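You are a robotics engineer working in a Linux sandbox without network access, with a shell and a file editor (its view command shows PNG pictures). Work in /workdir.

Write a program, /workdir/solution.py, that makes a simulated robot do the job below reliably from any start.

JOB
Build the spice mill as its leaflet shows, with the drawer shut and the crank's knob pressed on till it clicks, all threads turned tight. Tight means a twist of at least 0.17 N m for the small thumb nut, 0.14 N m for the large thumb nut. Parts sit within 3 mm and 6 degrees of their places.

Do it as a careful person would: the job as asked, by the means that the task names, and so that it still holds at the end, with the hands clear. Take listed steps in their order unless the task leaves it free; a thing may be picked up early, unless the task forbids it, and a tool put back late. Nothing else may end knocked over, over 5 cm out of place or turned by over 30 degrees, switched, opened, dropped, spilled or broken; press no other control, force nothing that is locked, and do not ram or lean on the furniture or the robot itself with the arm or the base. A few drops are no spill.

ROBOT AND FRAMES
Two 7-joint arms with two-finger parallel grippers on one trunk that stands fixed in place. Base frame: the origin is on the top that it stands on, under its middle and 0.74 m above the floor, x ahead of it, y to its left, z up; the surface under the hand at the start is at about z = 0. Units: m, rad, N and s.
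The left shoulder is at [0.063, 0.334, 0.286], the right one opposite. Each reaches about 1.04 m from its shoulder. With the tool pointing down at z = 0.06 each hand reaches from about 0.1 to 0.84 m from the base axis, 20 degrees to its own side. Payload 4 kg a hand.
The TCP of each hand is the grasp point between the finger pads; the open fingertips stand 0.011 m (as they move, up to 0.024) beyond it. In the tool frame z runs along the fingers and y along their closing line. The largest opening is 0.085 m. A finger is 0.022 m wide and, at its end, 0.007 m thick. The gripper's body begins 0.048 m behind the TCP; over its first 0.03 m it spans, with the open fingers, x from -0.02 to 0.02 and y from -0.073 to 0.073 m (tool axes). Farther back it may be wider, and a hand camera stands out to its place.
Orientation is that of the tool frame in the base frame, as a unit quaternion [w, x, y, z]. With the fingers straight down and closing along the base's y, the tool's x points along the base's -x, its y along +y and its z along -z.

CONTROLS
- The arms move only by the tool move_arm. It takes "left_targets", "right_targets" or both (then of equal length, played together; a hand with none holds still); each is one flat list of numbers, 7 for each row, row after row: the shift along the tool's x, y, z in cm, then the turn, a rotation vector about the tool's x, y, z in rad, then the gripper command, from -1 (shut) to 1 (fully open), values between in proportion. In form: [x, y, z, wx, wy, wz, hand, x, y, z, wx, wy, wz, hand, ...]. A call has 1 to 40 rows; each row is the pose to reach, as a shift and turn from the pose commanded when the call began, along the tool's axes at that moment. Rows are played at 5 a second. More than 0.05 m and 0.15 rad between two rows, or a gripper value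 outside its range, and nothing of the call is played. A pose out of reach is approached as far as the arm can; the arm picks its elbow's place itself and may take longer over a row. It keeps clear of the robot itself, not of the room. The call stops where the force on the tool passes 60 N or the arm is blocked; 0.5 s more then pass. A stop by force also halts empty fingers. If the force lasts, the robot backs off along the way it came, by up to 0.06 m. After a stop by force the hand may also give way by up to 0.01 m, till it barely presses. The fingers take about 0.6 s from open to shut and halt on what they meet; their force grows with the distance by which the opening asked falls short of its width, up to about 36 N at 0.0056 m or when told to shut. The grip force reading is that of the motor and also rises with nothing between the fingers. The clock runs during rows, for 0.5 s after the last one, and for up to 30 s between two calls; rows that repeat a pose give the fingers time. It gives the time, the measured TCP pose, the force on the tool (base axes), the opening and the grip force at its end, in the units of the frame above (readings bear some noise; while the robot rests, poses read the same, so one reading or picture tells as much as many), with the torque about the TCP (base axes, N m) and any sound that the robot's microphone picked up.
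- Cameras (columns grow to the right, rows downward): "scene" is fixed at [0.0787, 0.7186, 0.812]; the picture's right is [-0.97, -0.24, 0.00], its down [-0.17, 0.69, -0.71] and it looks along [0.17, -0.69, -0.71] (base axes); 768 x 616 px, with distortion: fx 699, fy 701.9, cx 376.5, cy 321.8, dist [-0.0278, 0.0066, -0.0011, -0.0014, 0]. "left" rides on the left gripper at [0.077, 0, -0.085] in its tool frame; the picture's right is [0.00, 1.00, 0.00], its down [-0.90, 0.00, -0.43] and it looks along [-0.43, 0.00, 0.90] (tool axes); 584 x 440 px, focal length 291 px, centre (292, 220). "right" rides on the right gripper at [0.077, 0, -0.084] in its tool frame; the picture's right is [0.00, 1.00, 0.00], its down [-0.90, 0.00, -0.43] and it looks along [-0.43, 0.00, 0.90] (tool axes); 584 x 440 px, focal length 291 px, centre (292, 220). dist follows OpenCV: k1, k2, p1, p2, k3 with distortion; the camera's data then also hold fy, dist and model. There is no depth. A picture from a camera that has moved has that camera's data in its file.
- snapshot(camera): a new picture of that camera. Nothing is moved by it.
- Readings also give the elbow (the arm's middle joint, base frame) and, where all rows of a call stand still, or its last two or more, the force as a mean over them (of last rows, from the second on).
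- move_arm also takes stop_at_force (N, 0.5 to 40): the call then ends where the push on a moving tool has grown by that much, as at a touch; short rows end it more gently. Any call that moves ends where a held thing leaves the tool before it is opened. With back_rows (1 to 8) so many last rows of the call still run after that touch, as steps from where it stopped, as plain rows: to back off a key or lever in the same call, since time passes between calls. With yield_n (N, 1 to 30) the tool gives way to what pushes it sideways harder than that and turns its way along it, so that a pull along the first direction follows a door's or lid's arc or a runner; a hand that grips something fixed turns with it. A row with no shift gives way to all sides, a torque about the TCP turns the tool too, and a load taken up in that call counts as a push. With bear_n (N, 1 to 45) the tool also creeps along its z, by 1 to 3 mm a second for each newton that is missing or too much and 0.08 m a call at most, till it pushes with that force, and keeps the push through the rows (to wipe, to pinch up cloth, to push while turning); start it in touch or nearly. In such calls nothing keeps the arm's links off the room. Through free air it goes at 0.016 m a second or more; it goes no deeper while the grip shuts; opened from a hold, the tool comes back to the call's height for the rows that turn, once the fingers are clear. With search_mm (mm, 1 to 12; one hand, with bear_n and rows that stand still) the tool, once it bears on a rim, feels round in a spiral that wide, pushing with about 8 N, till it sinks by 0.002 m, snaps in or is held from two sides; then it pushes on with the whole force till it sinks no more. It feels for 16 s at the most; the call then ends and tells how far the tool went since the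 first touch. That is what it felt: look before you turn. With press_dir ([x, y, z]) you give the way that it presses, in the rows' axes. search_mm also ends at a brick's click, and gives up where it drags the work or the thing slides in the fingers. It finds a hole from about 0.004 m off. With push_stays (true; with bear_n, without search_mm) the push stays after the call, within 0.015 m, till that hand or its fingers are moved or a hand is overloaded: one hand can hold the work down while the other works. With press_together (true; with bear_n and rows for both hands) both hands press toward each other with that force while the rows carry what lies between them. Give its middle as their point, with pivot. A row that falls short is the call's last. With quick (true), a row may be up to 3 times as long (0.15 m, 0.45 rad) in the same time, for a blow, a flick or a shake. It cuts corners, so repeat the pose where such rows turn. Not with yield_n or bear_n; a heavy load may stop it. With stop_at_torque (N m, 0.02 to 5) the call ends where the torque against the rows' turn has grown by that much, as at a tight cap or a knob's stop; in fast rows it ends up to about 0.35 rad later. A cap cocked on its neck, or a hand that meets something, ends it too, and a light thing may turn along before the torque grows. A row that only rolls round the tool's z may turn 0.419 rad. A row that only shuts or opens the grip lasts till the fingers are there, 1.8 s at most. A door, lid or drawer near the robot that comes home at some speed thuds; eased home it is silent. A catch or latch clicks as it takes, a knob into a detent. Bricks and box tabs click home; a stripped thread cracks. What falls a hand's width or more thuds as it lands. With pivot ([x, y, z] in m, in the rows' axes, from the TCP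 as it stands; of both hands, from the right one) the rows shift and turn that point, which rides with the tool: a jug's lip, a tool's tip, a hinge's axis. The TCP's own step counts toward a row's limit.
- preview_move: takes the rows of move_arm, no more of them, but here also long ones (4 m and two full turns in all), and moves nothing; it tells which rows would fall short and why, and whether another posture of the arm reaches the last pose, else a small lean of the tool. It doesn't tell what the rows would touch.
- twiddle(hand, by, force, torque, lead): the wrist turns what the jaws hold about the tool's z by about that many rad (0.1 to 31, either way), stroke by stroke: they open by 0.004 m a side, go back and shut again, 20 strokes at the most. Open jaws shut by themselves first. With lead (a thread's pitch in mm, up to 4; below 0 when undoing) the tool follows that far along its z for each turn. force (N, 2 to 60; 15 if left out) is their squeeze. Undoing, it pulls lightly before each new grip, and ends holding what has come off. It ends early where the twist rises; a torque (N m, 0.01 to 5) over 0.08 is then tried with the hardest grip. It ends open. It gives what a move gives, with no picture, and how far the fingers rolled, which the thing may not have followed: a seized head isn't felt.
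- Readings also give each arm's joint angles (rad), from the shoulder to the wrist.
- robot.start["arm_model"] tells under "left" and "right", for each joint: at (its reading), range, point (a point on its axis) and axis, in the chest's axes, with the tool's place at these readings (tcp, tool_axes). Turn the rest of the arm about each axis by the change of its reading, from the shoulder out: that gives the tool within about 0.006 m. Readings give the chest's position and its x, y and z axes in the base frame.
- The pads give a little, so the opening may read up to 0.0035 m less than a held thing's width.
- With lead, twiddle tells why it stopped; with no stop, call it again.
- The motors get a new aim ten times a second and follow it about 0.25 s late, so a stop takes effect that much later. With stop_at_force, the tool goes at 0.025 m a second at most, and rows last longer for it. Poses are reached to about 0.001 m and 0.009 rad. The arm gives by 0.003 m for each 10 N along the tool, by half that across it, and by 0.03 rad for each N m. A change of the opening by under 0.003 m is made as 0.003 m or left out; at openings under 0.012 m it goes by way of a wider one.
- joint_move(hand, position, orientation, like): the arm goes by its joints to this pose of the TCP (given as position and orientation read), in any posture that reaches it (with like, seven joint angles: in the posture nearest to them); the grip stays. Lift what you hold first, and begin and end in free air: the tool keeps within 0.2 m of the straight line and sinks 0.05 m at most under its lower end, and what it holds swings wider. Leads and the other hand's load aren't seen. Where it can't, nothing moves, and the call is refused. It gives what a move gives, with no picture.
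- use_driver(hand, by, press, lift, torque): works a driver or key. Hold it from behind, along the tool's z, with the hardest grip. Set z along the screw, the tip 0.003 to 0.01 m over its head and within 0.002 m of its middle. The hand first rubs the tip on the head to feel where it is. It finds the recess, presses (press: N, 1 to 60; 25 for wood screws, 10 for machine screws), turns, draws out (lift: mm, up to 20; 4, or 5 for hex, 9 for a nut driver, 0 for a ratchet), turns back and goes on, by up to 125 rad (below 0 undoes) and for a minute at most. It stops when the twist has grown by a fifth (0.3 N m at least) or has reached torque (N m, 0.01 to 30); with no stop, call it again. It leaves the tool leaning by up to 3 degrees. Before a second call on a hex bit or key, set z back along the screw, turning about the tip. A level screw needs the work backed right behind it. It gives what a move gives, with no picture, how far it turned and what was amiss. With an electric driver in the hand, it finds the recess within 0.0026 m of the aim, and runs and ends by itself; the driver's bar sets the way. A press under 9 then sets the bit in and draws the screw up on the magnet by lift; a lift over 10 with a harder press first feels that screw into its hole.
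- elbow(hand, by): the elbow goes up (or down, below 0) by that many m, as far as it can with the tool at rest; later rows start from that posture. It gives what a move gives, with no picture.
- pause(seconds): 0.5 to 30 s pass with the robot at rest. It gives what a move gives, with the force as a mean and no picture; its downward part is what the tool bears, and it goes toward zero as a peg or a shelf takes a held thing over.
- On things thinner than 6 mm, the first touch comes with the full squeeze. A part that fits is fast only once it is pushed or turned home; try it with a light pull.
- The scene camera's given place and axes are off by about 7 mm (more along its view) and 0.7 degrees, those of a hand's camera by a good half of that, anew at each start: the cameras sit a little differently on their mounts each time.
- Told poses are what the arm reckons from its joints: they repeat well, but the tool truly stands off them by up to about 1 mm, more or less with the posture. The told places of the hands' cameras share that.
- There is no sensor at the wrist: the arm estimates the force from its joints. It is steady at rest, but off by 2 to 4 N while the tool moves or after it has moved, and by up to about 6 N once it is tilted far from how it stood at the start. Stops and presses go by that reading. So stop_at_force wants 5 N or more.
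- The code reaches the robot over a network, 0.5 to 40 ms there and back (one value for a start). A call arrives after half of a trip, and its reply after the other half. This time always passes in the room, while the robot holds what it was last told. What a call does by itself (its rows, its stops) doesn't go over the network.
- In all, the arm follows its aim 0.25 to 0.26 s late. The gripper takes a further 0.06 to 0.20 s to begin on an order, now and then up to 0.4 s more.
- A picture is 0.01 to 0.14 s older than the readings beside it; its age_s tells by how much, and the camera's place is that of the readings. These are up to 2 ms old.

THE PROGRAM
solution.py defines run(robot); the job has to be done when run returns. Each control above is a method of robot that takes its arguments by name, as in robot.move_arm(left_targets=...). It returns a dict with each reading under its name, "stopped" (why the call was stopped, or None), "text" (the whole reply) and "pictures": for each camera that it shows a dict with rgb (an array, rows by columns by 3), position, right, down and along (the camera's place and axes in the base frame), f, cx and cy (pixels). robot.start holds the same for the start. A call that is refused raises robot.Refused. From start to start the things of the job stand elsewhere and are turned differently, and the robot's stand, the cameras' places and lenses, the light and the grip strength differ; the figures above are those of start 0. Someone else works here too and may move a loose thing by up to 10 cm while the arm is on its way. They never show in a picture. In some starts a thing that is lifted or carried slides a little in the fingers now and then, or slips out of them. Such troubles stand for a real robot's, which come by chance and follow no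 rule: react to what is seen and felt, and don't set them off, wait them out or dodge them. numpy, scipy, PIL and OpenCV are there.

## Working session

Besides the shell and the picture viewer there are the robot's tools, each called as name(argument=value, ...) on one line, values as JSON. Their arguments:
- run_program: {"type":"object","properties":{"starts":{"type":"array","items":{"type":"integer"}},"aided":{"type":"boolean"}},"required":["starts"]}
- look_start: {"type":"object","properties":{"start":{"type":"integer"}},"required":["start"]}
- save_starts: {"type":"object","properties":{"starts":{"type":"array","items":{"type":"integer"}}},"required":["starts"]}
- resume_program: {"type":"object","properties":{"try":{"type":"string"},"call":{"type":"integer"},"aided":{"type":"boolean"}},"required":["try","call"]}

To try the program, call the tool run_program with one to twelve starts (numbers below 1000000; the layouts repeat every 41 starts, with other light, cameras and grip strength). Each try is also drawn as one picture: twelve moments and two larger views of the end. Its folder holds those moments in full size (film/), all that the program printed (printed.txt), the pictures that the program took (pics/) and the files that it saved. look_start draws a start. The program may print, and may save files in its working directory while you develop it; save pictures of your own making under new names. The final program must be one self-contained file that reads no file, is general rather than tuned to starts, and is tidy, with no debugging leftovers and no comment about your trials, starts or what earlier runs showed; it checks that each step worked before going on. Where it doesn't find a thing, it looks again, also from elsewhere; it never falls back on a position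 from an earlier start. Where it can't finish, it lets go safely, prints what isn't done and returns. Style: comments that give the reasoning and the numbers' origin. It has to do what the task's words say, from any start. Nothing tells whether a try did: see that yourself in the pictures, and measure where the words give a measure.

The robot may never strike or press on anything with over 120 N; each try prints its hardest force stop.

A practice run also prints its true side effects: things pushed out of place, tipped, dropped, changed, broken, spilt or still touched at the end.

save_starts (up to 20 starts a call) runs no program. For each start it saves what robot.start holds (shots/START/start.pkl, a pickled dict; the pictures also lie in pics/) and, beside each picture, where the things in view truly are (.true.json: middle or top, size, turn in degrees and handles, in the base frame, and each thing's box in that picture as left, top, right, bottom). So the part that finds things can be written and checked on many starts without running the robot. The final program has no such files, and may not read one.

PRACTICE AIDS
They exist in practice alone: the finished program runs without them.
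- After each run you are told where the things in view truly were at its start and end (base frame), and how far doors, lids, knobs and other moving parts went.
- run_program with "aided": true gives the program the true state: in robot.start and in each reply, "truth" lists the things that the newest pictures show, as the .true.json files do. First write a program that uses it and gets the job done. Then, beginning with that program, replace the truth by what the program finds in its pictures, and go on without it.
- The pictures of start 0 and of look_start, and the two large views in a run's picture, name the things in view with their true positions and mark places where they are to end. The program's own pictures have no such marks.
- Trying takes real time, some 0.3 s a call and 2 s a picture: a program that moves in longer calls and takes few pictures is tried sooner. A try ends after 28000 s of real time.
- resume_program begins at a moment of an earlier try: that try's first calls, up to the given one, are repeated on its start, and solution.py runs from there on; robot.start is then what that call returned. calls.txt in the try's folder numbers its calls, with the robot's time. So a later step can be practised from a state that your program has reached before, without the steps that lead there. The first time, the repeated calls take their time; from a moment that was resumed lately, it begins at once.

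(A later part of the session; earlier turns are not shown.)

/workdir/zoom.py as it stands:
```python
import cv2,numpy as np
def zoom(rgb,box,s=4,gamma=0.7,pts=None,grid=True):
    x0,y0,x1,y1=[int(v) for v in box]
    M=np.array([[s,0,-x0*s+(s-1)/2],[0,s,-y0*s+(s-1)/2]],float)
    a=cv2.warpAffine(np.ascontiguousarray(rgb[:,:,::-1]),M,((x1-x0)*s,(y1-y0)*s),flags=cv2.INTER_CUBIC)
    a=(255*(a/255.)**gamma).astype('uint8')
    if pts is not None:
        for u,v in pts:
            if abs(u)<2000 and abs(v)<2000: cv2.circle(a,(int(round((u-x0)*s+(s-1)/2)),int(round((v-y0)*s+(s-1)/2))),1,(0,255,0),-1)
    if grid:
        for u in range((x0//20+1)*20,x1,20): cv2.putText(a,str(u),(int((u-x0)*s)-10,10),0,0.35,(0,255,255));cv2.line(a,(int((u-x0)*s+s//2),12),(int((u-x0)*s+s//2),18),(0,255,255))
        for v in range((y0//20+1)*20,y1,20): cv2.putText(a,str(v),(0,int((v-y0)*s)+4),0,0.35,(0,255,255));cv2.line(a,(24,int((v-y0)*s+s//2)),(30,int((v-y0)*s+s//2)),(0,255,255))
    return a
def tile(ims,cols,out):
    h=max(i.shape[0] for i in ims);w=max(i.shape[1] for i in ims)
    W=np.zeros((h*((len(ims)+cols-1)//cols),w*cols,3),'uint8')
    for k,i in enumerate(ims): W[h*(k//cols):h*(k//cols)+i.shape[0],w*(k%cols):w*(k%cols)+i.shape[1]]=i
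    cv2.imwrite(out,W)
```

```bash
cd /workdir && cat src/50_plan.py src/60_arm.py
```

```text
# ---------------------------------------------------------------- reach
# The right arm does all the work. Its link lengths are those of robot.start['arm_model'].

SHOULDER = vec(0.06, -0.33, 0.286)
UPPER_ARM, FOREARM, HAND = 0.421, 0.314, 0.31


def posture(tool, shoulder=SHOULDER):
    """The joint angles that reach a pose with the elbow up; None if one is near its end.

    The wrist also has to stay off the shoulder's axis, and may be nearly straight only while it
    isn't twisted: else joints would whirl.
    """
    reach = tool.p - HAND * tool.R[:, 2] - shoulder
    out, span = np.hypot(*reach[:2]), norm(reach)
    if not (0.252 < span < 0.72 and out > 0.14):
        return None
    bend = np.arccos((span ** 2 - UPPER_ARM ** 2 - FOREARM ** 2) / (2 * UPPER_ARM * FOREARM))
    swing = np.arctan2(reach[1], reach[0])
    lift = np.arctan2(out, reach[2]) - np.arctan2(FOREARM * np.sin(bend),
                                                  UPPER_ARM + FOREARM * np.cos(bend))
    wrist = (rot_z(swing) @ rot_y(lift + bend)).T @ tool.R
    twist, tip = -np.arctan2(wrist[1, 2], wrist[0, 2]), np.arccos(np.clip(wrist[2, 2], -1, 1))
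    roll = np.arctan2(wrist[2, 1], wrist[2, 0])
    if abs(twist) < np.clip(6 * tip, 0.3, 2.2) and 0.03 < tip < 1.95 and abs(roll) < 2.92:
        return vec(swing, lift, 0, bend, twist, tip, roll)
    return None


def reachable(poses):
    return all(posture(tool) is not None for tool in poses)


def glide(a, b, step=0.04, long_way=False):
    """Poses from a to b, a row apart, with the closing line kept level."""
    turn, tip = wrap(b.yaw - a.yaw), lean_of(b) - lean_of(a)
    turn -= long_way * np.copysign(2 * PI, turn)
    n = int(max(norm(b.p - a.p) / step, np.hypot(turn, tip) / 0.13) - 0.01) + 1
    return [tool_pose(a.p + s * (b.p - a.p), a.yaw + s * turn, lean_of(a) + s * tip)
            for s in np.arange(1, n + 1) / n]


def upright(tool):
    return tool_pose(tool.p, tool.yaw)


def hub(scene, tool, hang=0.0):
    """The nearest pose over the table's open middle, where the hand may turn and cross.

    It is clear of the arms' columns, the leaflet and the counter, and so high that a load which
    hangs `hang` under the TCP passes 4 cm over the finished mill.
    """
    x = np.clip(tool.p[0], 0.28, 0.45)
    side = np.sqrt(0.56 ** 2 - (x - SHOULDER[0]) ** 2)
    y = np.clip(tool.p[1], max(scene.counter + 0.12, SHOULDER[1] - side), SHOULDER[1] + side)
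    return Pose((x, y, max(0.29, 0.25 + hang)), tool.R)


def way_up(scene, tool, hang=0.0):
    """Straight up as far as the arm's reach allows, then over to the hub: (rise, slant) or None."""
    top = hub(scene, tool, hang)
    for height in (0.2, 0.14, 0.09, 0.05, 0.02):
        risen = tool.at_height(min(tool.p[2] + height, top.p[2]))
        rise, slant = glide(tool, risen), glide(risen, top)
        if reachable(rise + slant):
            return rise, slant
    return None


# ---------------------------------------------------------------- room to move

NEAR = 12 * MM      # what is farther off than this doesn't count


class Obstacle:
    """A convex body with all that lies under it: a hand clear of that can also come from above."""

    def __init__(self, points, owner=None):
        shadow = np.vstack([points, points * (1, 1, 0) - UP])
        self.planes, self.owner = Solid(shadow).planes, owner
        self.low, self.high = shadow.min(0) - NEAR, shadow.max(0) + NEAR

    def clearance(self, points):
        points = points[points[:, 2] < self.high[2]]
        points = points[((points > self.low) & (points < self.high)).all(1)]
        return (points @ self.planes[:, :3].T + self.planes[:, 3]).max(1).min(initial=NEAR)


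def furniture(scene):
    """The robot's own columns and camera mast, the wall, the counter and what stands on it."""
    wall, counter = scene.wall / MM, scene.counter / MM
    return [circle(50, 700, 60, -330), circle(60, 900, 60, 330), circle(55, 110), circle(30, 900),
            box((wall, 2000), (-2000, 2000), [900]), box((-500, 2000), (-2000, counter), [172]),
            box((-500, 2000), (-2000, counter - 60), [420])]


class Grasp:
    """A pose at which the jaws close on a part, and how the part then sits in the hand."""

    def __init__(self, hold, at, floor, yaw, lean, aside, part_pose):
        # A leaning pad dips one corner. That corner goes to `floor`, and the point `aside` from
        # the tip's middle toward it goes over `at`, so that a low part is still well covered.
        tool = tool_pose((0, 0, 0), yaw, lean)
        anchor = tool(vec(-np.sign(lean) * aside, 0, fingertip(hold.width)))
        height = floor + (PAD_HALF - aside) * abs(np.sin(lean))
        self.hold, self.tool = hold, tool.shifted(vec(at[0], at[1], height) - anchor)
        self.held = self.tool.inverse() * part_pose


LEANS = (0, 0.25, -0.25, 0.45, -0.45, 0.65, -0.65, 0.8, -0.8)


def grasps(kind, pose):
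    """All ways to take a part that rests at `pose`."""
    bottom, axis = pose(kind.points)[:, 2].min(), pose.R[:, 2]
    if axis[2] > 0.9:
        return [Grasp(hold, pose(hold.at), bottom + hold.floor, yaw, lean,
                      min(6, 14 * abs(lean)) * MM, pose)
                for hold in kind.holds for lean in LEANS
                for yaw in (headings(24) if hold.sides is None else pose.yaw + hold.sides)]
    lying, found = axis[2] > -0.9, []
    yaws = np.arctan2(axis[1], axis[0]) + headings(2) if lying else headings(24)
    for reading in [pose] + kind.reversible * [pose * Pose(kind.height * UP, rot_y(PI))]:
        at = reading(kind.waist.at)
        floor = max(bottom + kind.waist.floor, at[2] - PAD_HALF)
        found += [Grasp(kind.waist, at, floor, yaw, lean, min(11 if lying else 6, 14 * abs(lean)) * MM,
                        reading) for yaw in yaws for lean in LEANS + (0.92, -0.92)]
    # In a tight spot, a lying part is taken at any angle; the jaws turn it straight as they close.
    at = pose(kind.middle)
    for yaw in yaws[0] + headings(12) if lying else ():
        width = np.ptp(pose(kind.points) @ heading(yaw + PI / 2)) / MM
        hold = Hold(width, 0, spare=4, rough=True)
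        found += [Grasp(hold, at, max(bottom + 1.5 * MM, at[2] - under), yaw, lean, min(6, 14 * abs(lean)) * MM, pose)
                  for lean in LEANS for under in (PAD_HALF, 4 * MM) if width < 70]
    return found


class Move:
    """A plan to take a part by `grasp` to the pose `goal`, on a seat or on the table."""

    def __init__(self, part, grasp, goal, seat, cost, blockers):
        self.part, self.grasp, self.goal, self.seat = part, grasp, goal, seat
        self.cost, self.blockers = cost, blockers
        self.way_in = self.way_over = None

    @property
    def tool(self):
        return self.goal * self.grasp.held.inverse()


class Planner:
    """Weighs the ways to move one part among all the other things."""

    BLOCKED = 10    # the cost of a loose part that would have to be put aside first

    def __init__(self, scene, part=None):
        self.scene, self.part, self.known = scene, part, {}
        self.obstacles = [Obstacle(body, thing) for thing in scene.things(part) for body in thing.bodies]
        self.obstacles += [Obstacle(body) for body in furniture(scene)]
        self.obstacles += [Obstacle(stray, 'stray') for stray in scene.strays]
        self.lows, self.highs = np.array([(o.low, o.high) for o in self.obstacles]).transpose(1, 0, 2)
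        self.mill = [scene.mill] + [p for p in scene.parts if p.state == Part.MOUNTED]
        self.loose = scene.loose(part)

    def near(self, points):
        """(owner, clearance) of each obstacle near these points."""
        close = ((self.lows < points.max(0)) & (self.highs > points.min(0))).all(1)
        return [(o.owner, o.clearance(points)) for o in itertools.compress(self.obstacles, close)]

    def judge(self, spares):
        """(cost, loose parts in the way) from (owner, room to spare) pairs."""
        blockers = {owner for owner, spare in spares if spare < 0 and owner in self.loose}
        if any(spare < 0 and owner not in blockers and owner != 'stray' for owner, spare in spares):
            return np.inf, set()
        tightness = max((np.clip(1 - spare / (8 * MM), 0, 2) for _, spare in spares), default=0)
        return tightness + self.BLOCKED * len(blockers), blockers

    def hand_cost(self, tool, gap):
        """What it costs to have the hand here: (cost, loose parts in the way)."""
        key = (gap, *(tool.p / MM).round(), *tool.R.round(2).flat)
            self.known[key] = np.inf, set()
            joints, hand = posture(tool), gripper(gap)
            body = tool(hand.body)
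            if joints is not None and body[:, 2].min() > 8 * MM:
                # The fingers have to work close to the mill, whose place is known best.
                spares = [(owner, room - 2 * MM * (owner not in self.mill))
                          for owner, room in self.near(tool(hand.fingers))]
                spares += [(owner, room - 3 * MM) for owner, room in self.near(body)]
                cost, blockers = self.judge(spares)
                strain = 2 * max(abs(joints[6]) - 2.6, 0) + 2 * max(0.5 - joints[5], 0)
                self.known[key] = cost + strain + 0.5 * abs(lean_of(tool)), blockers

    def load_cost(self, pose):
        """What it costs to have the part here, leaving out the mill on which it is to go."""
        return self.judge([(owner, room - 2 * MM) for owner, room in self.near(pose(self.part.kind.filling))
                           if owner not in self.mill])

    def clear(self, tools, points):
        """Whether points that ride with the tool pass everything by 6 mm along a path."""
        return all(room > 6 * MM or owner == 'stray'
                   for tool in tools for owner, room in self.near(tool(points)))

    def way_in(self, tool, gap):
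        """The poses from an upright hand at the hub down to over `tool`, or None."""
        out = way_up(self.scene, tool)
        if out:
            rise, slant = out
            path = (rise[-1:] + slant + glide(slant[-1], upright(slant[-1])))[::-1]
            if reachable(path) and self.clear(path[:-2], gripper(gap).points):
                return path
        return None

    def route(self, move):
        """Fill in the move's paths, if there are any."""
        grasp, load = move.grasp, move.grasp.held(self.part.kind.filling)
        hang = max(-(load @ tool.R[2]).min() for tool in (grasp.tool, move.tool))
        ends = [way_up(self.scene, tool, hang) for tool in (grasp.tool, move.tool)]
        move.way_in = self.way_in(grasp.tool, grasp.hold.opening)
        if move.way_in and all(ends):
            (rise, out), (fall, back) = ends
            for long_way in (False, True):
                path = out + glide(out[-1], back[-1], long_way=long_way) + back[-2::-1]
                if reachable(path) and self.clear(path, np.vstack([gripper(grasp.hold.width).points, load])):
                    move.way_over = rise[-1:] + path + fall[-1:]
                    return True
        return False

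    def moves(self, goals, seat=None, pose=None):
        """The moves to one of the (pose, cost) pairs in `goals` that can be made, best first."""
        part, found = self.part, []
        stages = seat.stages if seat else lambda goal: [goal]
        loads = [self.load_cost(stages(goal)[0]) for goal, _ in goals]
        for grasp in grasps(part.kind, pose or part.pose):
            hold, tool_at = grasp.hold, grasp.held.inverse()
            first = self.hand_cost(grasp.tool, hold.opening)
            if first[0] == np.inf:
                continue
            # A grasp that went wrong is the last to be tried again.
            shunned = 3 * sum(grasp.tool.angle_to(tool) < 0.5 for tool in part.failed)
            for (goal, extra), load in zip(goals, loads):
                tool = goal * tool_at
                if abs(tool.R[2, 1]) > 0.02 or abs(lean_of(tool)) > 1:
                    continue
                if not seat:        # a part that was stood up may have to drop the last bit
                    drop = max(0.0, 1.4 * MM - tool(gripper(hold.width).fingers)[:, 2].min())
                    goal, extra = goal.raised(drop), extra + (drop / (8 * MM) if drop < 15 * MM else np.inf)
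                elif not seat.allows(grasp, tool):
                    continue
                costs = [first, load] + [self.hand_cost(at * tool_at, hold.opening) for at in stages(goal)]
                cost = sum(c for c, _ in costs) + extra + hold.cost + shunned + 0.1 * abs(wrap(tool.yaw - grasp.tool.yaw))
                if cost < np.inf:
                    found.append(Move(part, grasp, goal, seat, cost, set().union(*(b for _, b in costs))))
        return filter(self.route, sorted(found, key=lambda move: move.cost)[:300])

    def to_seat(self, seat, pose=None):
        return next(self.moves([(goal, 0) for goal in seat.goals(self.scene)], seat, pose), None)

    def free_places(self, shun):
        """The roomiest places on the table within easy reach, away from the points `shun`."""
        scene = self.scene
        places = level_shifts(0.36, 0.02) + scene.mill.pose.p
        out = norm((places - SHOULDER)[:, :2])
        places = places[(np.abs(places[:, 0] - 0.36) < 0.16) & (out > 0.3) & (out < 0.6)
                        & (places[:, 1] > scene.counter + 0.1)]
        room = np.min([(places @ o.planes[:, :3].T + o.planes[:, 3]).max(1) for o in self.obstacles], axis=0)
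        room = np.minimum(room, norm((places[:, None] - np.array(shun))[..., :2]).min(1) - 0.06)
        found = []
        while len(found) < 3:
            found.append(places[room.argmax()])
            room[norm(places - found[-1]) < 0.08] = -1
        return found

    def to_table(self, seat, shun):
        """The best move to a free place; best of all one from where the part can go on its seat."""
        kind = self.part.kind
        goals = [(Pose(place, rot_z(yaw)) * kind.resting(tilt), 0.2 * rank + abs(tilt - kind.tilts[0]))
                 for rank, place in enumerate(self.free_places(shun))
                 for tilt in kind.tilts for yaw in headings(12) + self.part.pose.yaw]
        tried = []
        for move in self.moves(goals):
            goal = move.goal
            axis = 0 if kind.turns else 2       # only this axis tells two poses apart
            if not any(norm(goal.p - m.goal.p) < 0.02 and goal.R[:, axis] @ m.goal.R[:, axis] > 0.8 for m in tried):
                tried.append(move)
                onward = self.to_seat(seat, goal) if seat else move
                if onward and onward.blockers <= move.blockers or len(tried) == 12:
                    return move
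        return tried[0] if tried else None


# ---------------------------------------------------------------- the arm

class Mishap(Exception):
    """Something went wrong that another try may put right."""


class Slip(Mishap):
    """The part has left the fingers."""


def hand_pose(reply, hand):
    w, x, y, z = reply[hand + '_orientation']
    return Pose(reply[hand + '_position'], Rotation.from_quat([x, y, z, w]).as_matrix())


def joint_target(tool, joints):
    """The arguments of joint_move for a pose and a posture."""
    x, y, z, w = Rotation.from_matrix(tool.R).as_quat().tolist()
    return {'position': tool.p.tolist(), 'orientation': [w, x, y, z], 'like': joints.tolist()}


class Arm:
    """The right arm. Rows count from the commanded pose, which `aim` keeps track of."""

    def __init__(self, robot):
        self.robot, self.reply = robot, robot.start
        self.aim, self.opening, self.heard = self.pose, 0.085, ''

    @property
    def pose(self):
        return hand_pose(self.reply, 'right')

    @property
    def gap(self):
        return self.reply['right_finger_gap']

    @property
    def joints(self):
        return self.reply['right_joint angles']

    def call(self, control, **arguments):
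        """Use one of the robot's controls; gives why it stopped, or an empty string."""
        try:
            self.reply = getattr(self.robot, control)(**arguments)
        except self.robot.Refused as refusal:
            raise Mishap(f'{control} was refused: {refusal}') from refusal
        self.aim = self.pose
        self.heard += str(self.reply.get('heard') or '')
        stopped = self.reply['stopped'] or ''
        if 'left the tool' in stopped or 'shut on nothing' in stopped:
            raise Slip(stopped)
        return stopped

    def follow(self, poses, **options):
        """Play poses as rows, in as few calls as will do; says whether a touch ended them."""
        while poses:
            start, back = self.aim, self.aim.inverse()
            # A rotation vector is ambiguous near half a turn, so a call stays under that.
            n = next((i for i, pose in enumerate(poses[:40]) if start.angle_to(pose) > 2.5), 40)
            part, poses = poses[:max(n, 1)], poses[max(n, 1):]
            rows = [np.r_[100 * step.p, rot_vector(step.R), self.opening / 0.0425 - 1]
                    for step in (back * pose for pose in part)]
            stopped = self.call('move_arm', right_targets=np.ravel(rows).tolist(), **options)
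            if 'as much as was asked' in stopped:
                # The aim now lies on the rows' line, as far along as the tool got.
                nearest = min(part, key=lambda pose: norm(pose.p - self.pose.p))
                along = part[-1].p - ([start] + part)[-2].p
                along /= norm(along) + 1e-9
                self.aim = nearest.shifted(along * (along @ (self.pose.p - nearest.p)))
                return True
            if 'bear_n' not in options:
                if stopped:
                    raise Mishap(stopped)
                self.aim = part[-1]
        return False

    def move(self, poses):
        """Go through free air. Counting from the measured pose takes out what error there is."""
        self.aim = self.pose
        poses = glide(self.aim, poses[0]) + poses[1:]
        self.follow(poses + poses[-1:])
        if norm(self.pose.p - poses[-1].p) > 5 * MM or self.pose.angle_to(poses[-1]) > 0.04:
            raise Mishap('the hand fell short')

    def feel(self, goal, force):
        """Go straight to `goal`, the last 6 mm slowly; says whether something stopped the hand."""
        along = goal.p - self.aim.p
        near = goal.shifted(-along * min(1, 6 * MM / (norm(along) + 1e-9)))
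        return self.follow(glide(self.aim, near, 5 * MM) + glide(near, goal, 1.5 * MM), stop_at_force=force)

    def bear(self, way, force, **options):
        """Creep along `way` until the hand pushes with this force."""
        self.aim = self.pose
        self.follow([self.aim] * 8, bear_n=force, press_dir=(way @ self.aim.R).tolist(), **options)

    def jaws(self, opening):
        self.opening = opening
        self.follow([self.aim])

    def jump(self, tool):
        """Take the empty hand from one hub to another by its joints.

        Rows let the elbow wander off over time; this brings it back up.
        """
        try:
            self.call('joint_move', hand='right', **joint_target(tool, posture(tool)))
        except Mishap:
            pass        # then rows have to do
        if norm(self.pose.p - tool.p) > 5 * MM or self.pose.angle_to(tool) > 0.04:
            ways = [glide(self.pose, tool, long_way=long_way) for long_way in (False, True)]
            self.move(min(ways, key=lambda way: sum(posture(pose) is None for pose in way)))

    def park_the_other(self):
        """Swing the left arm out to the left, clear of the work and of the right arm."""
        for place, yaw in (((0.25, 0.6, 0.45), 0), ((0.12, 0.66, 0.45), 2.14), ((0.3, 0.6, 0.42), PI)):
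            tool = tool_pose(place, yaw)
            try:
                self.call('joint_move', hand='left', **joint_target(tool, posture(tool, SHOULDER * (1, -1, 1))))
            except Mishap:
                continue
            if norm(hand_pose(self.reply, 'left').p - tool.p) < 0.05:
                return
        raise Trouble('the left arm can not be moved out of the way')
```

```bash
cd /workdir && cat src/70_job.py
```

```text
# ---------------------------------------------------------------- the job

class Job:
    """Builds the mill, one seat after the other."""

    TRIES = 12          # moves for one seat, those that only make room included
    LOOK = 0.06         # how far over a grasp the hand stops for a picture

    def __init__(self, robot):
        self.arm, self.scene = Arm(robot), Scene()
        self.move = None            # the move under way
        self.held = None            # the part's pose in the tool frame while it is in the hand
        self.seated, self.finished = {}, []

    def build(self):
        self.look_round()
        for seat in SEATS:
            self.persist(self.place, seat)
            self.persist(self.secure, seat)
            self.finished.append(seat)
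        self.retreat()

    def persist(self, step, seat):
        """Repeat a step until it says that it is done, recovering from what goes wrong."""
        last = 'too much was in the way'
        for _ in range(self.TRIES):
            try:
                self.recover()
                if step(seat):
                    return
            except Mishap as mishap:
                last = mishap
                self.note(mishap)
        raise Trouble(f'the {seat.kind.name} did not go on: {last}')

    # ---- looking

    def look(self):
        self.arm.call('snapshot', camera='right')
        return View(self.arm.reply['pictures']['right'], self.scene.camera, self.arm.gap)

    def look_from(self, x, y, yaw, z=0.3):
        """A picture with the hand upright and wide open, as near to this pose as it can stand."""
        out = vec(x, y, 0) - SHOULDER * (1, 1, 0)
        farthest = np.sqrt(0.7 ** 2 - (z + HAND - SHOULDER[2]) ** 2)
        place = SHOULDER * (1, 1, 0) + out / norm(out) * np.clip(norm(out), 0.2, farthest) + z * UP
        stands = (tool_pose(place, yaw + turn) for turn in (0, 0.15, -0.15, 0.3, -0.3))
        self.arm.jaws(0.085)
        self.arm.jump(next(tool for tool in stands if reachable([tool])))
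        return self.look()

    def survey(self, turn=0.0):
        """Six pictures that cover the table: three that look ahead and three that look back."""
        y = self.scene.mill.pose.p[1]
        stands = [(0.48, 0.25, 0), (0.49, 0, 0), (0.47, -0.22, 0),
                  (0.25, -0.25, PI), (0.25, 0, PI), (0.24, 0.27, PI)]
        return [self.look_from(x, y + aside, yaw + turn) for x, aside, yaw in stands]

    def look_round(self):
        """Find the mill, calibrate the camera on it, and find the room and the parts."""
        arm, scene = self.arm, self.scene
        arm.park_the_other()
        arm.jaws(0.085)
        views = [self.look()]
        for yaw in (0.6, -0.6, PI / 2, -PI / 2):
            if scene.find_mill(views[-1]):
                break
            views = [self.look_from(0.32, -0.28, yaw, z=0.42)]
        if not (scene.mill or scene.find_mill(views[-1])):
            raise Trouble('the mill is not to be seen')
        # The hand may start over the counter: it stays high until it is over the mill.
        views.append(self.look_from(*scene.mill.pose.p[:2], np.copysign(0.5, -arm.joints[6]), z=0.42))
        for turn in (0, 0.5):
            views += self.survey(turn)
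            if scene.calibrate(views) and scene.find_room(views):
                break
        else:
            raise Trouble('the mill and its surroundings can not be made out')
        # The parts are laid out within 0.4 m of the mill; beyond lies a kit with the same nuts.
        for part in scene.parts:
            scene.locate(part, None, views, scene.zone(0.43))
        scene.find_strays(views)

    def hunt(self, part, seat):
        """Look for a lost part: round its last place from two sides, then all over the table."""
        scene, views = self.scene, []
        if part.pose:
            x, y, _ = part.middle
            (x0, x1), (y0, y1) = scene.zone(0.55)
            near = (max(x - 0.17, x0), min(x + 0.17, x1)), (max(y - 0.17, y0), min(y + 0.17, y1))
            for turn in (0, PI / 2, PI):
                yaw = self.arm.pose.yaw + bool(turn) * np.copysign(PI / 2, self.arm.joints[6]) * -1
                stand = part.middle - 0.08 * heading(yaw)
                views.append(self.look_from(np.clip(stand[0], 0.22, 0.49), max(stand[1], scene.counter + 0.13), yaw))
                if len(views) > 1 and scene.locate(part, seat, views, near):
                    return
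        part.fell = True
        for turn in (0.3, -0.6):
            views += self.survey(turn)
            if scene.locate(part, seat, views, scene.zone(0.55 if part.pose else 0.46)):
                return
        raise Trouble(f'the {part.kind.name} is not to be found')

    # ---- putting a part on its seat

    def place(self, seat):
        """Make one move toward having a part on this seat; says whether it is there now."""
        for part in self.scene.parts:
            if part.state == Part.LOST:
                self.hunt(part, seat)
                if part.kind is seat.kind and self.take_as_seated(part, part.pose, seat):
                    return True
        move = self.move = self.next_move(seat)
        if self.pick(move):
            self.arm.move(move.way_over)
            if not move.seat:
                self.set_down(move.goal)
            elif isinstance(seat, DrawerSeat):
                self.slide_in(seat, move.goal)
            else:
                self.thread_on(seat, move.goal)
        return seat in self.seated

    def next_move(self, seat):
        """The move to the seat if it is free, else the move that makes it possible."""
        scene = self.scene
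        parts = [part for part in scene.loose() if part.kind is seat.kind]
        shun = [scene.mill.pose((x, 0, 0)) for x in (0, -0.08, -0.14)]
        direct = sorted(filter(None, (Planner(scene, part).to_seat(seat) for part in parts)),
                        key=lambda move: move.cost)
        if direct and not direct[0].blockers:
            return direct[0]
        queue = [part for move in direct[:1] for part in scene.parts if part in move.blockers] + parts
        for part in queue:
            move = Planner(scene, part).to_table(seat if part in parts else None,
                                                 shun + [p.middle for p in parts if p is not part])
            if move and not move.blockers:
                return move
            queue += [p for p in scene.parts if move and p in move.blockers and p not in queue]
        raise Trouble(f'there is no way to take the {seat.kind.name}')

    def pick(self, move):
        """Take the part after a close look; says no if that look showed it to be elsewhere."""
        arm, scene, part, grasp = self.arm, self.scene, move.part, move.grasp
        arm.jump(move.way_in[0])
        arm.opening = grasp.hold.opening
        above = grasp.tool.at_height(min(grasp.tool.p[2] + self.LOOK, move.way_in[-1].p[2]))
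        arm.move(move.way_in + glide(move.way_in[-1], above))
        view = self.look()
        scene.review(view, part)
        quality, pose = scene.refit(part, [view])
        if quality < SEEN:
            part.state = Part.LOST
            part.not_at.append(part.middle)
            return False
        if part.kind.turns == 0 and abs(pose.R[2, 2]) > 0.9:
            pose = Pose(pose.p, part.pose.R)
        tool, part.pose = pose * part.pose.inverse() * grasp.tool, pose
        arm.move([tool.at_height(above.p[2])])
        if arm.feel(tool, 10):
            raise Mishap('the fingers met something on their way down')
        arm.jaws(0)
        if not grasp.hold.least < arm.gap < grasp.hold.width + 1.5 * MM:
            raise Mishap('the jaws did not close on the part as they should')
        part.state, self.held = Part.HELD, arm.pose.inverse() * tool * grasp.held
        self.held.p[1] = grasp.held.p[1]        # the jaws have centred it
        self.lift(0.02)
        return True

    def lift(self, height):
        self.arm.follow(glide(self.arm.aim, self.arm.aim.raised(height), 0.01))

    def holding(self):
        """The held part's pose now."""
        if self.arm.gap < self.move.grasp.hold.least:
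            raise Slip('the jaws are empty')
        return self.arm.pose * self.held

    def take_aim(self, goal):
        """Hover with the part at `goal` and look at it and the mill in the same picture.

        That shows whether the part has slid in the fingers, and by how much the arm's reckoning
        is off here. Gives the shift by which to correct places on the mill.
        """
        scene, kind = self.scene, self.move.part.kind
        self.arm.move([goal * self.held.inverse()])
        view, pose = self.look(), self.holding()
        side = view.tool.R[:, 1]
        free = freedoms([3 * MM * UP, MM * np.cross(side, UP), 0.2 * MM * side],
                        [0.03 * side] + [0.02 * UP] * bool(kind.turns))
        slides = -UP * np.arange(-2 * MM, 10 * MM, MM)[:, None]
        slid = pose.shifted(slides[scan(kind, pose, slides, [view], [view.open]).argmax()])
        fits = [fit(kind, start, [view], scene.things(), free, (3, 2, 1.5)) for start in (pose, slid)]
        qualities = [match(kind, found, [view], scene.things())[0] for found in fits]
        if max(qualities) > SEEN:
            pose = fits[qualities[1] > qualities[0] + 0.05]
            self.held = view.tool.inverse() * pose
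        mill = fit(MILL, scene.mill.pose, [view], scene.things(scene.mill) + [Thing(kind, pose)],
                   freedoms(0.5 * MM * np.eye(3)), (2.5, 2, 1.5))
        return mill.p - scene.mill.pose.p

    def feed(self, goal, way, catches, play):
        """Move the held part along `way` to `goal`: slowly where it can catch, feeling round if it does."""
        arm, start = self.arm, self.arm.aim
        enough = min(5 * MM, catches.min() / 2)

        def left():
            return (goal.p - self.holding().p) @ way

        aim, turns = goal, [0, play, -play, 2 * play, -2 * play] if play else [0, 0]
        for _ in range(10):
            poses = [aim.shifted(-way * d) * self.held.inverse() for d in feeding_steps(left(), catches)]
            arm.follow(poses, stop_at_force=7)
            caught = left()
            if caught > enough:
                arm.bear(way, 9, search_mm=4 if caught > catches.max() - 3 * MM else 2)
            if left() < enough:
                return
            if caught - left() > 1.5 * MM:      # past it: go on where the part has found its way
                aim = aim.shifted(self.holding().p + way * left() - aim.p)
            elif turns:
                aim = aim.turned(turns.pop(0) * UP) if not turns[0] else Pose(aim.p, goal.turned(turns.pop(0) * UP).R)
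                arm.follow(glide(arm.aim, aim.shifted(-way * (left() + 3 * MM)) * self.held.inverse()))
            else:
                break
        arm.follow(glide(arm.aim, start, 0.01))
        raise Mishap(f'the {self.move.part.kind.name} stays caught')

    def thread_on(self, seat, goal):
        """Lower the held part over its rod, stud or pin, and screw it down if it is a nut."""
        shift = self.take_aim(goal.raised(seat.catches.max() + 0.012))
        stop = seat.short
        self.feed(goal.shifted(shift).raised(stop), -UP, seat.catches - stop, seat.play)
        if isinstance(seat, NutSeat):
            self.screw(seat)
        self.let_go()
        self.check_seat(seat)

    def screw(self, seat):
        """Start the thread in one grip, try it with a light pull, and turn the nut tight."""
        arm = self.arm
        for _ in range(2):
            arm.follow([arm.pose * Pose(R=rot_z(seat.FIRST_TURN / 24 * i)) for i in range(1, 13)], bear_n=4)
        if not arm.follow(glide(arm.aim, arm.aim.raised(4 * MM), 0.5 * MM), stop_at_force=5):
            arm.move(glide(arm.aim, self.move.tool.at_height(arm.aim.p[2] + 0.01), long_way=True))
            raise Mishap('the thread did not take')
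        # From here on the nut holds by itself. A call lasts a minute and makes some 14 rad.
        self.held, self.move.part.state = None, Part.LOOSE
        self.move.part.pose = self.move.goal
        for _ in range(6):
            stopped = arm.call('twiddle', hand='right', by=25, force=15, torque=seat.torque, lead=seat.pitch)
            if 'torque asked for' in stopped:
                return
        raise Trouble(f'the {seat.kind.name} does not get tight')

    def slide_in(self, seat, goal):
        """Bring the drawer down in front of the mill and feed it in until it lies there by itself."""
        arm, way = self.arm, seat.way(self.scene)
        goal = goal.shifted(self.take_aim(goal.raised(0.04)))
        if arm.feel(goal * self.held.inverse(), 10):
            raise Mishap('something stands in front of the mill')
        self.feed(seat.stages(goal)[-1], way, seat.catches - seat.short, seat.play)
        arm.feel(arm.aim.raised(-seat.LIFT - MM), 6)
        self.let_go()
        self.check_seat(seat)

    def set_down(self, goal):
        """Put the held part on the table."""
        tool, part = goal * self.held.inverse(), self.move.part
        self.arm.move([tool.raised(0.03)])
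        self.arm.feel(tool.raised(-MM), 7)
        part.fell = bool(goal(part.kind.points)[:, 2].min() > 3 * MM)
        self.let_go()
        part.pose = goal.raised(-goal(part.kind.points)[:, 2].min())
        quality, pose = self.scene.refit(part, [self.look()])
        part.state, part.pose = (Part.LOOSE, pose) if quality > SEEN else (Part.LOST, part.pose)
        part.failed, part.not_at = [], []

    def let_go(self):
        """Open the jaws and rise until the camera sees the part."""
        part = self.move.part
        if self.held:
            part.pose = self.holding()
        part.state, self.held = Part.LOST, None     # until a picture shows it
        self.arm.jaws(self.move.grasp.hold.opening)
        self.lift(0.02)
        self.arm.move([self.arm.aim.raised(0.03)])

    def check_seat(self, seat):
        """See whether the part that was just let go is on its seat."""
        part = self.move.part
        quality, pose = self.scene.along_seat(part, seat, [self.look()])
        part.fell = True
        if quality > SEEN:
            part.pose, part.state = pose, Part.LOOSE
            self.take_as_seated(part, pose, seat)

    def take_as_seated(self, part, pose, seat):
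        home, way = seat.pose(self.scene), seat.way(self.scene)
        short = (home.p - pose.p) @ way
        if norm(home.p - pose.p - short * way) < 3 * MM and short < seat.slack and pose.R[2, 2] > 0.99:
            part.pose, part.state = Pose(home.p, pose.R), Part.MOUNTED
            self.seated[seat] = part
        return seat in self.seated

    # ---- pushing home

    def secure(self, seat):
        if isinstance(seat, DrawerSeat):
            return self.shut_drawer(seat)
        if isinstance(seat, KnobSeat):
            return self.press_knob(seat)
        return True

    def poke(self, part, tips, leans):
        """Bring the shut fingertips over the first of these places, so that all are in reach."""
        planner, options = Planner(self.scene, part), []
        for yaw, lean in itertools.product(headings(24), leans):
            tool = tool_pose((0, 0, 0), yaw, lean)
            tools = [tool.shifted(tip - fingertip(0) * tool.R[:, 2]) for tip in tips]
            options.append((sum(planner.hand_cost(tool, 0)[0] for tool in tools), tools))
        for cost, tools in sorted(options, key=lambda option: option[0]):
            path = cost < np.inf and planner.way_in(tools[0], 0)
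            if path:
                self.arm.jump(path[0])
                self.arm.opening = 0
                self.arm.move(path + [tools[0].raised(0.03)])
                return tools
        raise Trouble(f'there is no way to push the {part.kind.name} home')

    def shut_drawer(self, seat):
        """Push the drawer's knob, gently and then firmly, until the front is flush."""
        arm, scene, part = self.arm, self.scene, self.seated[seat]
        home, way = seat.pose(scene), seat.way(scene)
        # The knob's face is 46 mm ahead of the drawer's origin, and a finger is up to 13 mm thick.
        shut = home(vec(-46 - 13, 0, 16) * MM)
        start, end = self.poke(part, [shut - way * (seat.slack + 0.008), shut], LEANS)
        if arm.feel(start, 10):
            raise Mishap('something stands in front of the drawer')
        for force in (8, 20, 35):
            arm.feel(end.shifted(way * (6 + 0.2 * force) * MM), force)
            if force > 8 and (arm.pose.p - end.p) @ way > -3 * MM:
                break
        arm.follow(glide(arm.aim, arm.aim.shifted(-0.02 * way), 0.01))
        arm.opening = 0.06
        arm.move([arm.aim.raised(0.08)])
        quality, pose = scene.along_seat(part, seat, [self.look()])
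        if quality < SEEN or (home.p - pose.p) @ way > 2.5 * MM:
            raise Mishap('the drawer is not shut')
        return True

    def press_knob(self, seat):
        """Press on the knob's top, harder and harder, until it clicks."""
        arm, part = self.arm, self.seated[seat]
        top = seat.pose(self.scene)(KNOB.height * UP)
        tool, = self.poke(part, [top], [0])
        arm.feel(tool.raised(-4 * MM), 6)
        for force in (20, 32, 45):
            if 'snap' not in arm.heard:
                arm.bear(-UP, force)
        self.lift(0.03)
        if 'snap' not in arm.heard:
            raise Trouble('the knob does not click')
        return True

    # ---- getting out of a mishap

    def note(self, mishap):
        """Learn from what went wrong."""
        if self.move:
            part = self.move.part
            if not isinstance(mishap, Slip):
                part.failed.append(self.move.grasp.tool)
            elif self.held:
                part.pose, part.state, part.fell = self.arm.pose * self.held, Part.LOST, True
                part.not_at, self.held = [], None

    def recover(self):
        """Put a part that is still in the hand back where it came from, and go to the hub."""
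        arm, move = self.arm, self.move
        if self.held:
            path = [move.grasp.tool] + move.way_over + [move.tool]
            here = min(range(len(path)), key=lambda i: norm(path[i].p - arm.pose.p) + 0.1 * path[i].angle_to(arm.pose))
            arm.move(path[max(min(here, len(path) - 2), 1):0:-1])
            self.set_down(move.grasp.tool * move.grasp.held)
            move.part.failed.append(move.grasp.tool)
        elif move and arm.opening < move.grasp.hold.opening:
            arm.jaws(move.grasp.hold.opening)
        self.move = None
        self.retreat()

    def retreat(self):
        arm = self.arm
        if norm(hub(self.scene, arm.pose).p[2:] - arm.pose.p[2:]) > 0.005 or abs(lean_of(arm.pose)) > 0.02:
            rise, slant = way_up(self.scene, arm.pose) or (glide(arm.pose, arm.pose.raised(0.1)), [])
            path = rise + slant
            arm.move(path + glide(path[-1], upright(path[-1])))


def feeding_steps(distance, catches):
    """The distances from the goal at which rows end: 5 mm apart, but 1 mm near a catch or the goal."""
    steps = []
    while distance > -4 * MM:
        ahead = min(distance - catch for catch in [*catches, -MM] if distance - catch > -3 * MM)
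        distance -= np.clip(ahead - 5 * MM, MM, 5 * MM)
        steps.append(distance)
    return steps


def run(robot):
    job = Job(robot)
    try:
        job.build()
    except (Trouble, Mishap) as trouble:
        print('Stopped:', trouble)
        print('Not done:', ', '.join(seat.kind.name for seat in SEATS if seat not in job.finished))
        with contextlib.suppress(Trouble, Mishap):
            if job.scene.counter is not None:
                job.recover()
```

```bash
cd /workdir && cat lib.py sub.py && ls runs/013_start41 | head -50 && head -5 runs/013_start41/calls.txt && ls runs/013_start41/pics | head -5 && cat runs/013_start41/pics/$(ls runs/013_start41/pics | grep json | head -1)
```

```text
import glob,pickle,json,time,sys
for f in sorted(glob.glob('/workdir/src/*.py')): exec(compile(open(f).read(),f,'exec'))
from zoom import zoom,tile
np.set_printoptions(suppress=True,linewidth=220,precision=3)
def pics(d,pat='[sm][0-9]'): return {f.split('/')[-1][:-4]:pickle.load(open(f,'rb')) for f in sorted(glob.glob(f'{d}/{pat}.pkl'))}
TN={'mill drawer':DRAWER,'lower burr':LOWER_BURR,'copper bush':BUSH,'upper burr':UPPER_BURR,'green burr ring':RING,'hopper':HOPPER,'pillar':PILLAR,'red fibre washer':WASHER,'hopper lid':LID,'crank':CRANK,'steel collar':COLLAR,'small thumb nut':SMALL_NUT,'large thumb nut':LARGE_NUT,'crank knob':KNOB}
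def truth(start):
    out=[]
    for f in glob.glob(f'/workdir/shots/{start%41}/pics/*.true.json'):
        for t in json.load(open(f))['things']:
            if t['name'] in TN and not any(u['name']==t['name'] and u['centre']==t['centre'] for u in out): out.append(t)
    res=[]
    for t in out:
        k=TN[t['name']];yaw=np.radians(t['yaw'])+(PI/2 if k is DRAWER else 0)
        R=rot_z(yaw)
        if k is KNOB: R=R@rot_y(PI/2)
        p=vec(*t['centre'])-R@k.middle
        if k is not KNOB: p[2]=0
        res.append(Thing(k,Pose(p,R)))
    return res
def draw(view,things,screens=(),s=2,box=None,gamma=.7):
    pts=[view.outline(t.shape,t.pose,[u for u in screens if u is not t]).pixels for t in things]
    pts=np.vstack(pts)
    if box is None: box=(0,0,584,440)
    if box=='auto': box=(*(pts.min(0)-12),*(pts.max(0)+12))
    if s is None: s=max(1,int(420/max(box[2]-box[0],box[3]-box[1])))
    rgb=view.rgb.copy();rgb[view.open==0]=rgb[view.open==0]*0.7+(0,0,40)
    return zoom(rgb,box,s,gamma,pts,grid=False)
def mkview(p,cam,gap=None):
    V=View(p,cam,p.get('gap',0.085) if gap is None else gap);V.rgb=p['rgb'];return V
CAL=pickle.load(open('/workdir/cal.pkl','rb'))
def tabletint(V):
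    G=level_shifts(.2,.01)*(1,1.5,0)+(.3,-.1,0);px=V.project(G);px=px[look_up(V.open,px)>0]
    return np.median(look_up(tint(V.smooth),px),0)
def setup(s,pat='s[0-9]'):
    c=CAL[s];cam=Camera();cam.fix=c[:6];cam.slack=2
    Vs=[mkview(p,cam,0.085) for p in pics(f'/workdir/runs/005_start{s}',pat).values()];cam.table=tabletint(Vs[0])
    return cam,Vs,Thing(MILL,Pose((c[6],c[7],0),rot_z(c[8])))
def compare(S,s):
    T=truth(s);out=[]
    for p in S.parts:
        c=[t for t in T if t.shape is p.kind]
        if p.pose is None: out.append(f'{p.kind.name} MISSING q={getattr(p,"quality",0):.2f}');continue
        if not c: out.append(f'{p.kind.name}:{getattr(p,"quality",0):.2f} ?');continue
        t=min(c,key=lambda t:norm(t.middle-p.middle));e=norm((t.middle-p.middle)[:2])*1e3
        tu=p.kind.turns or (1 if p.kind is KNOB else 0);ye=np.degrees(wrap(t.pose.yaw-p.pose.yaw,2*PI/tu)) if tu else 0
        out.append(f'{p.kind.name[:9]}:{getattr(p,"quality",0):.2f}'+(f' **{e:.1f}mm {ye:.0f}deg' if e>1.6 or abs(ye)>3 else ''))
    return ' | '.join(out)
def load(s,pat='s[0-6]'):
    S=Scene();c,m,l,S.counter=pickle.load(open(f'/workdir/v/room{s}.pkl','rb'));S.camera.__dict__.update(c)
    S.mill=Thing(MILL,Pose(m['p'],m['R']));S.leaflet=Thing(LEAFLET,Pose(l['p'],l['R']))
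    return S,[mkview(p,S.camera,0.085) for p in pics(f'/workdir/runs/005_start{s}',pat).values()]
def sub(f,*pairs):
    f='/workdir/src/'+f;s=open(f).read()
    for a,b in pairs:
        assert s.count(a)==1,(f,s.count(a),a)
        s=s.replace(a,b,1)
    open(f,'w').write(s)
bush_done.pkl
bush_done.png
bush_hover.pkl
bush_hover.png
calls.txt
collar_done.pkl
collar_done.png
collar_hover.pkl
collar_hover.png
crank_done.pkl
crank_done.png
crank_hover.pkl
crank_hover.png
end.pkl
end.png
film.png
hopper_done.pkl
hopper_done.png
hopper_hover.pkl
hopper_hover.png
knob_done.pkl
knob_done.png
knob_hover.pkl
knob_hover.png
lburr_done.pkl
lburr_done.png
lburr_hover.pkl
lburr_hover.png
lid_done.pkl
lid_done.png
lid_hover.pkl
lid_hover.png
lnut_hover.pkl
lnut_hover.png
lnut_tw0.pkl
lnut_tw0.png
lnut_tw1.pkl
lnut_tw1.png
lnut_tw2.pkl
lnut_tw2.png
log.txt
pillar1_done.pkl
pillar1_done.png
pillar1_hover.pkl
pillar1_hover.png
pillar2_done.pkl
pillar2_done.png
pillar2_hover.pkl
pillar2_hover.png
printed.txt
1 14.2 s joint_move
2 18.5 s joint_move
3 19.3 s joint_move
4 20.2 s move_arm
5 21.9 s move_armls: cannot access 'runs/013_start41/pics': No such file or directory
ls: cannot access 'runs/013_start41/pics': No such file or directory
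cat: runs/013_start41/pics/: No such file or directory
```

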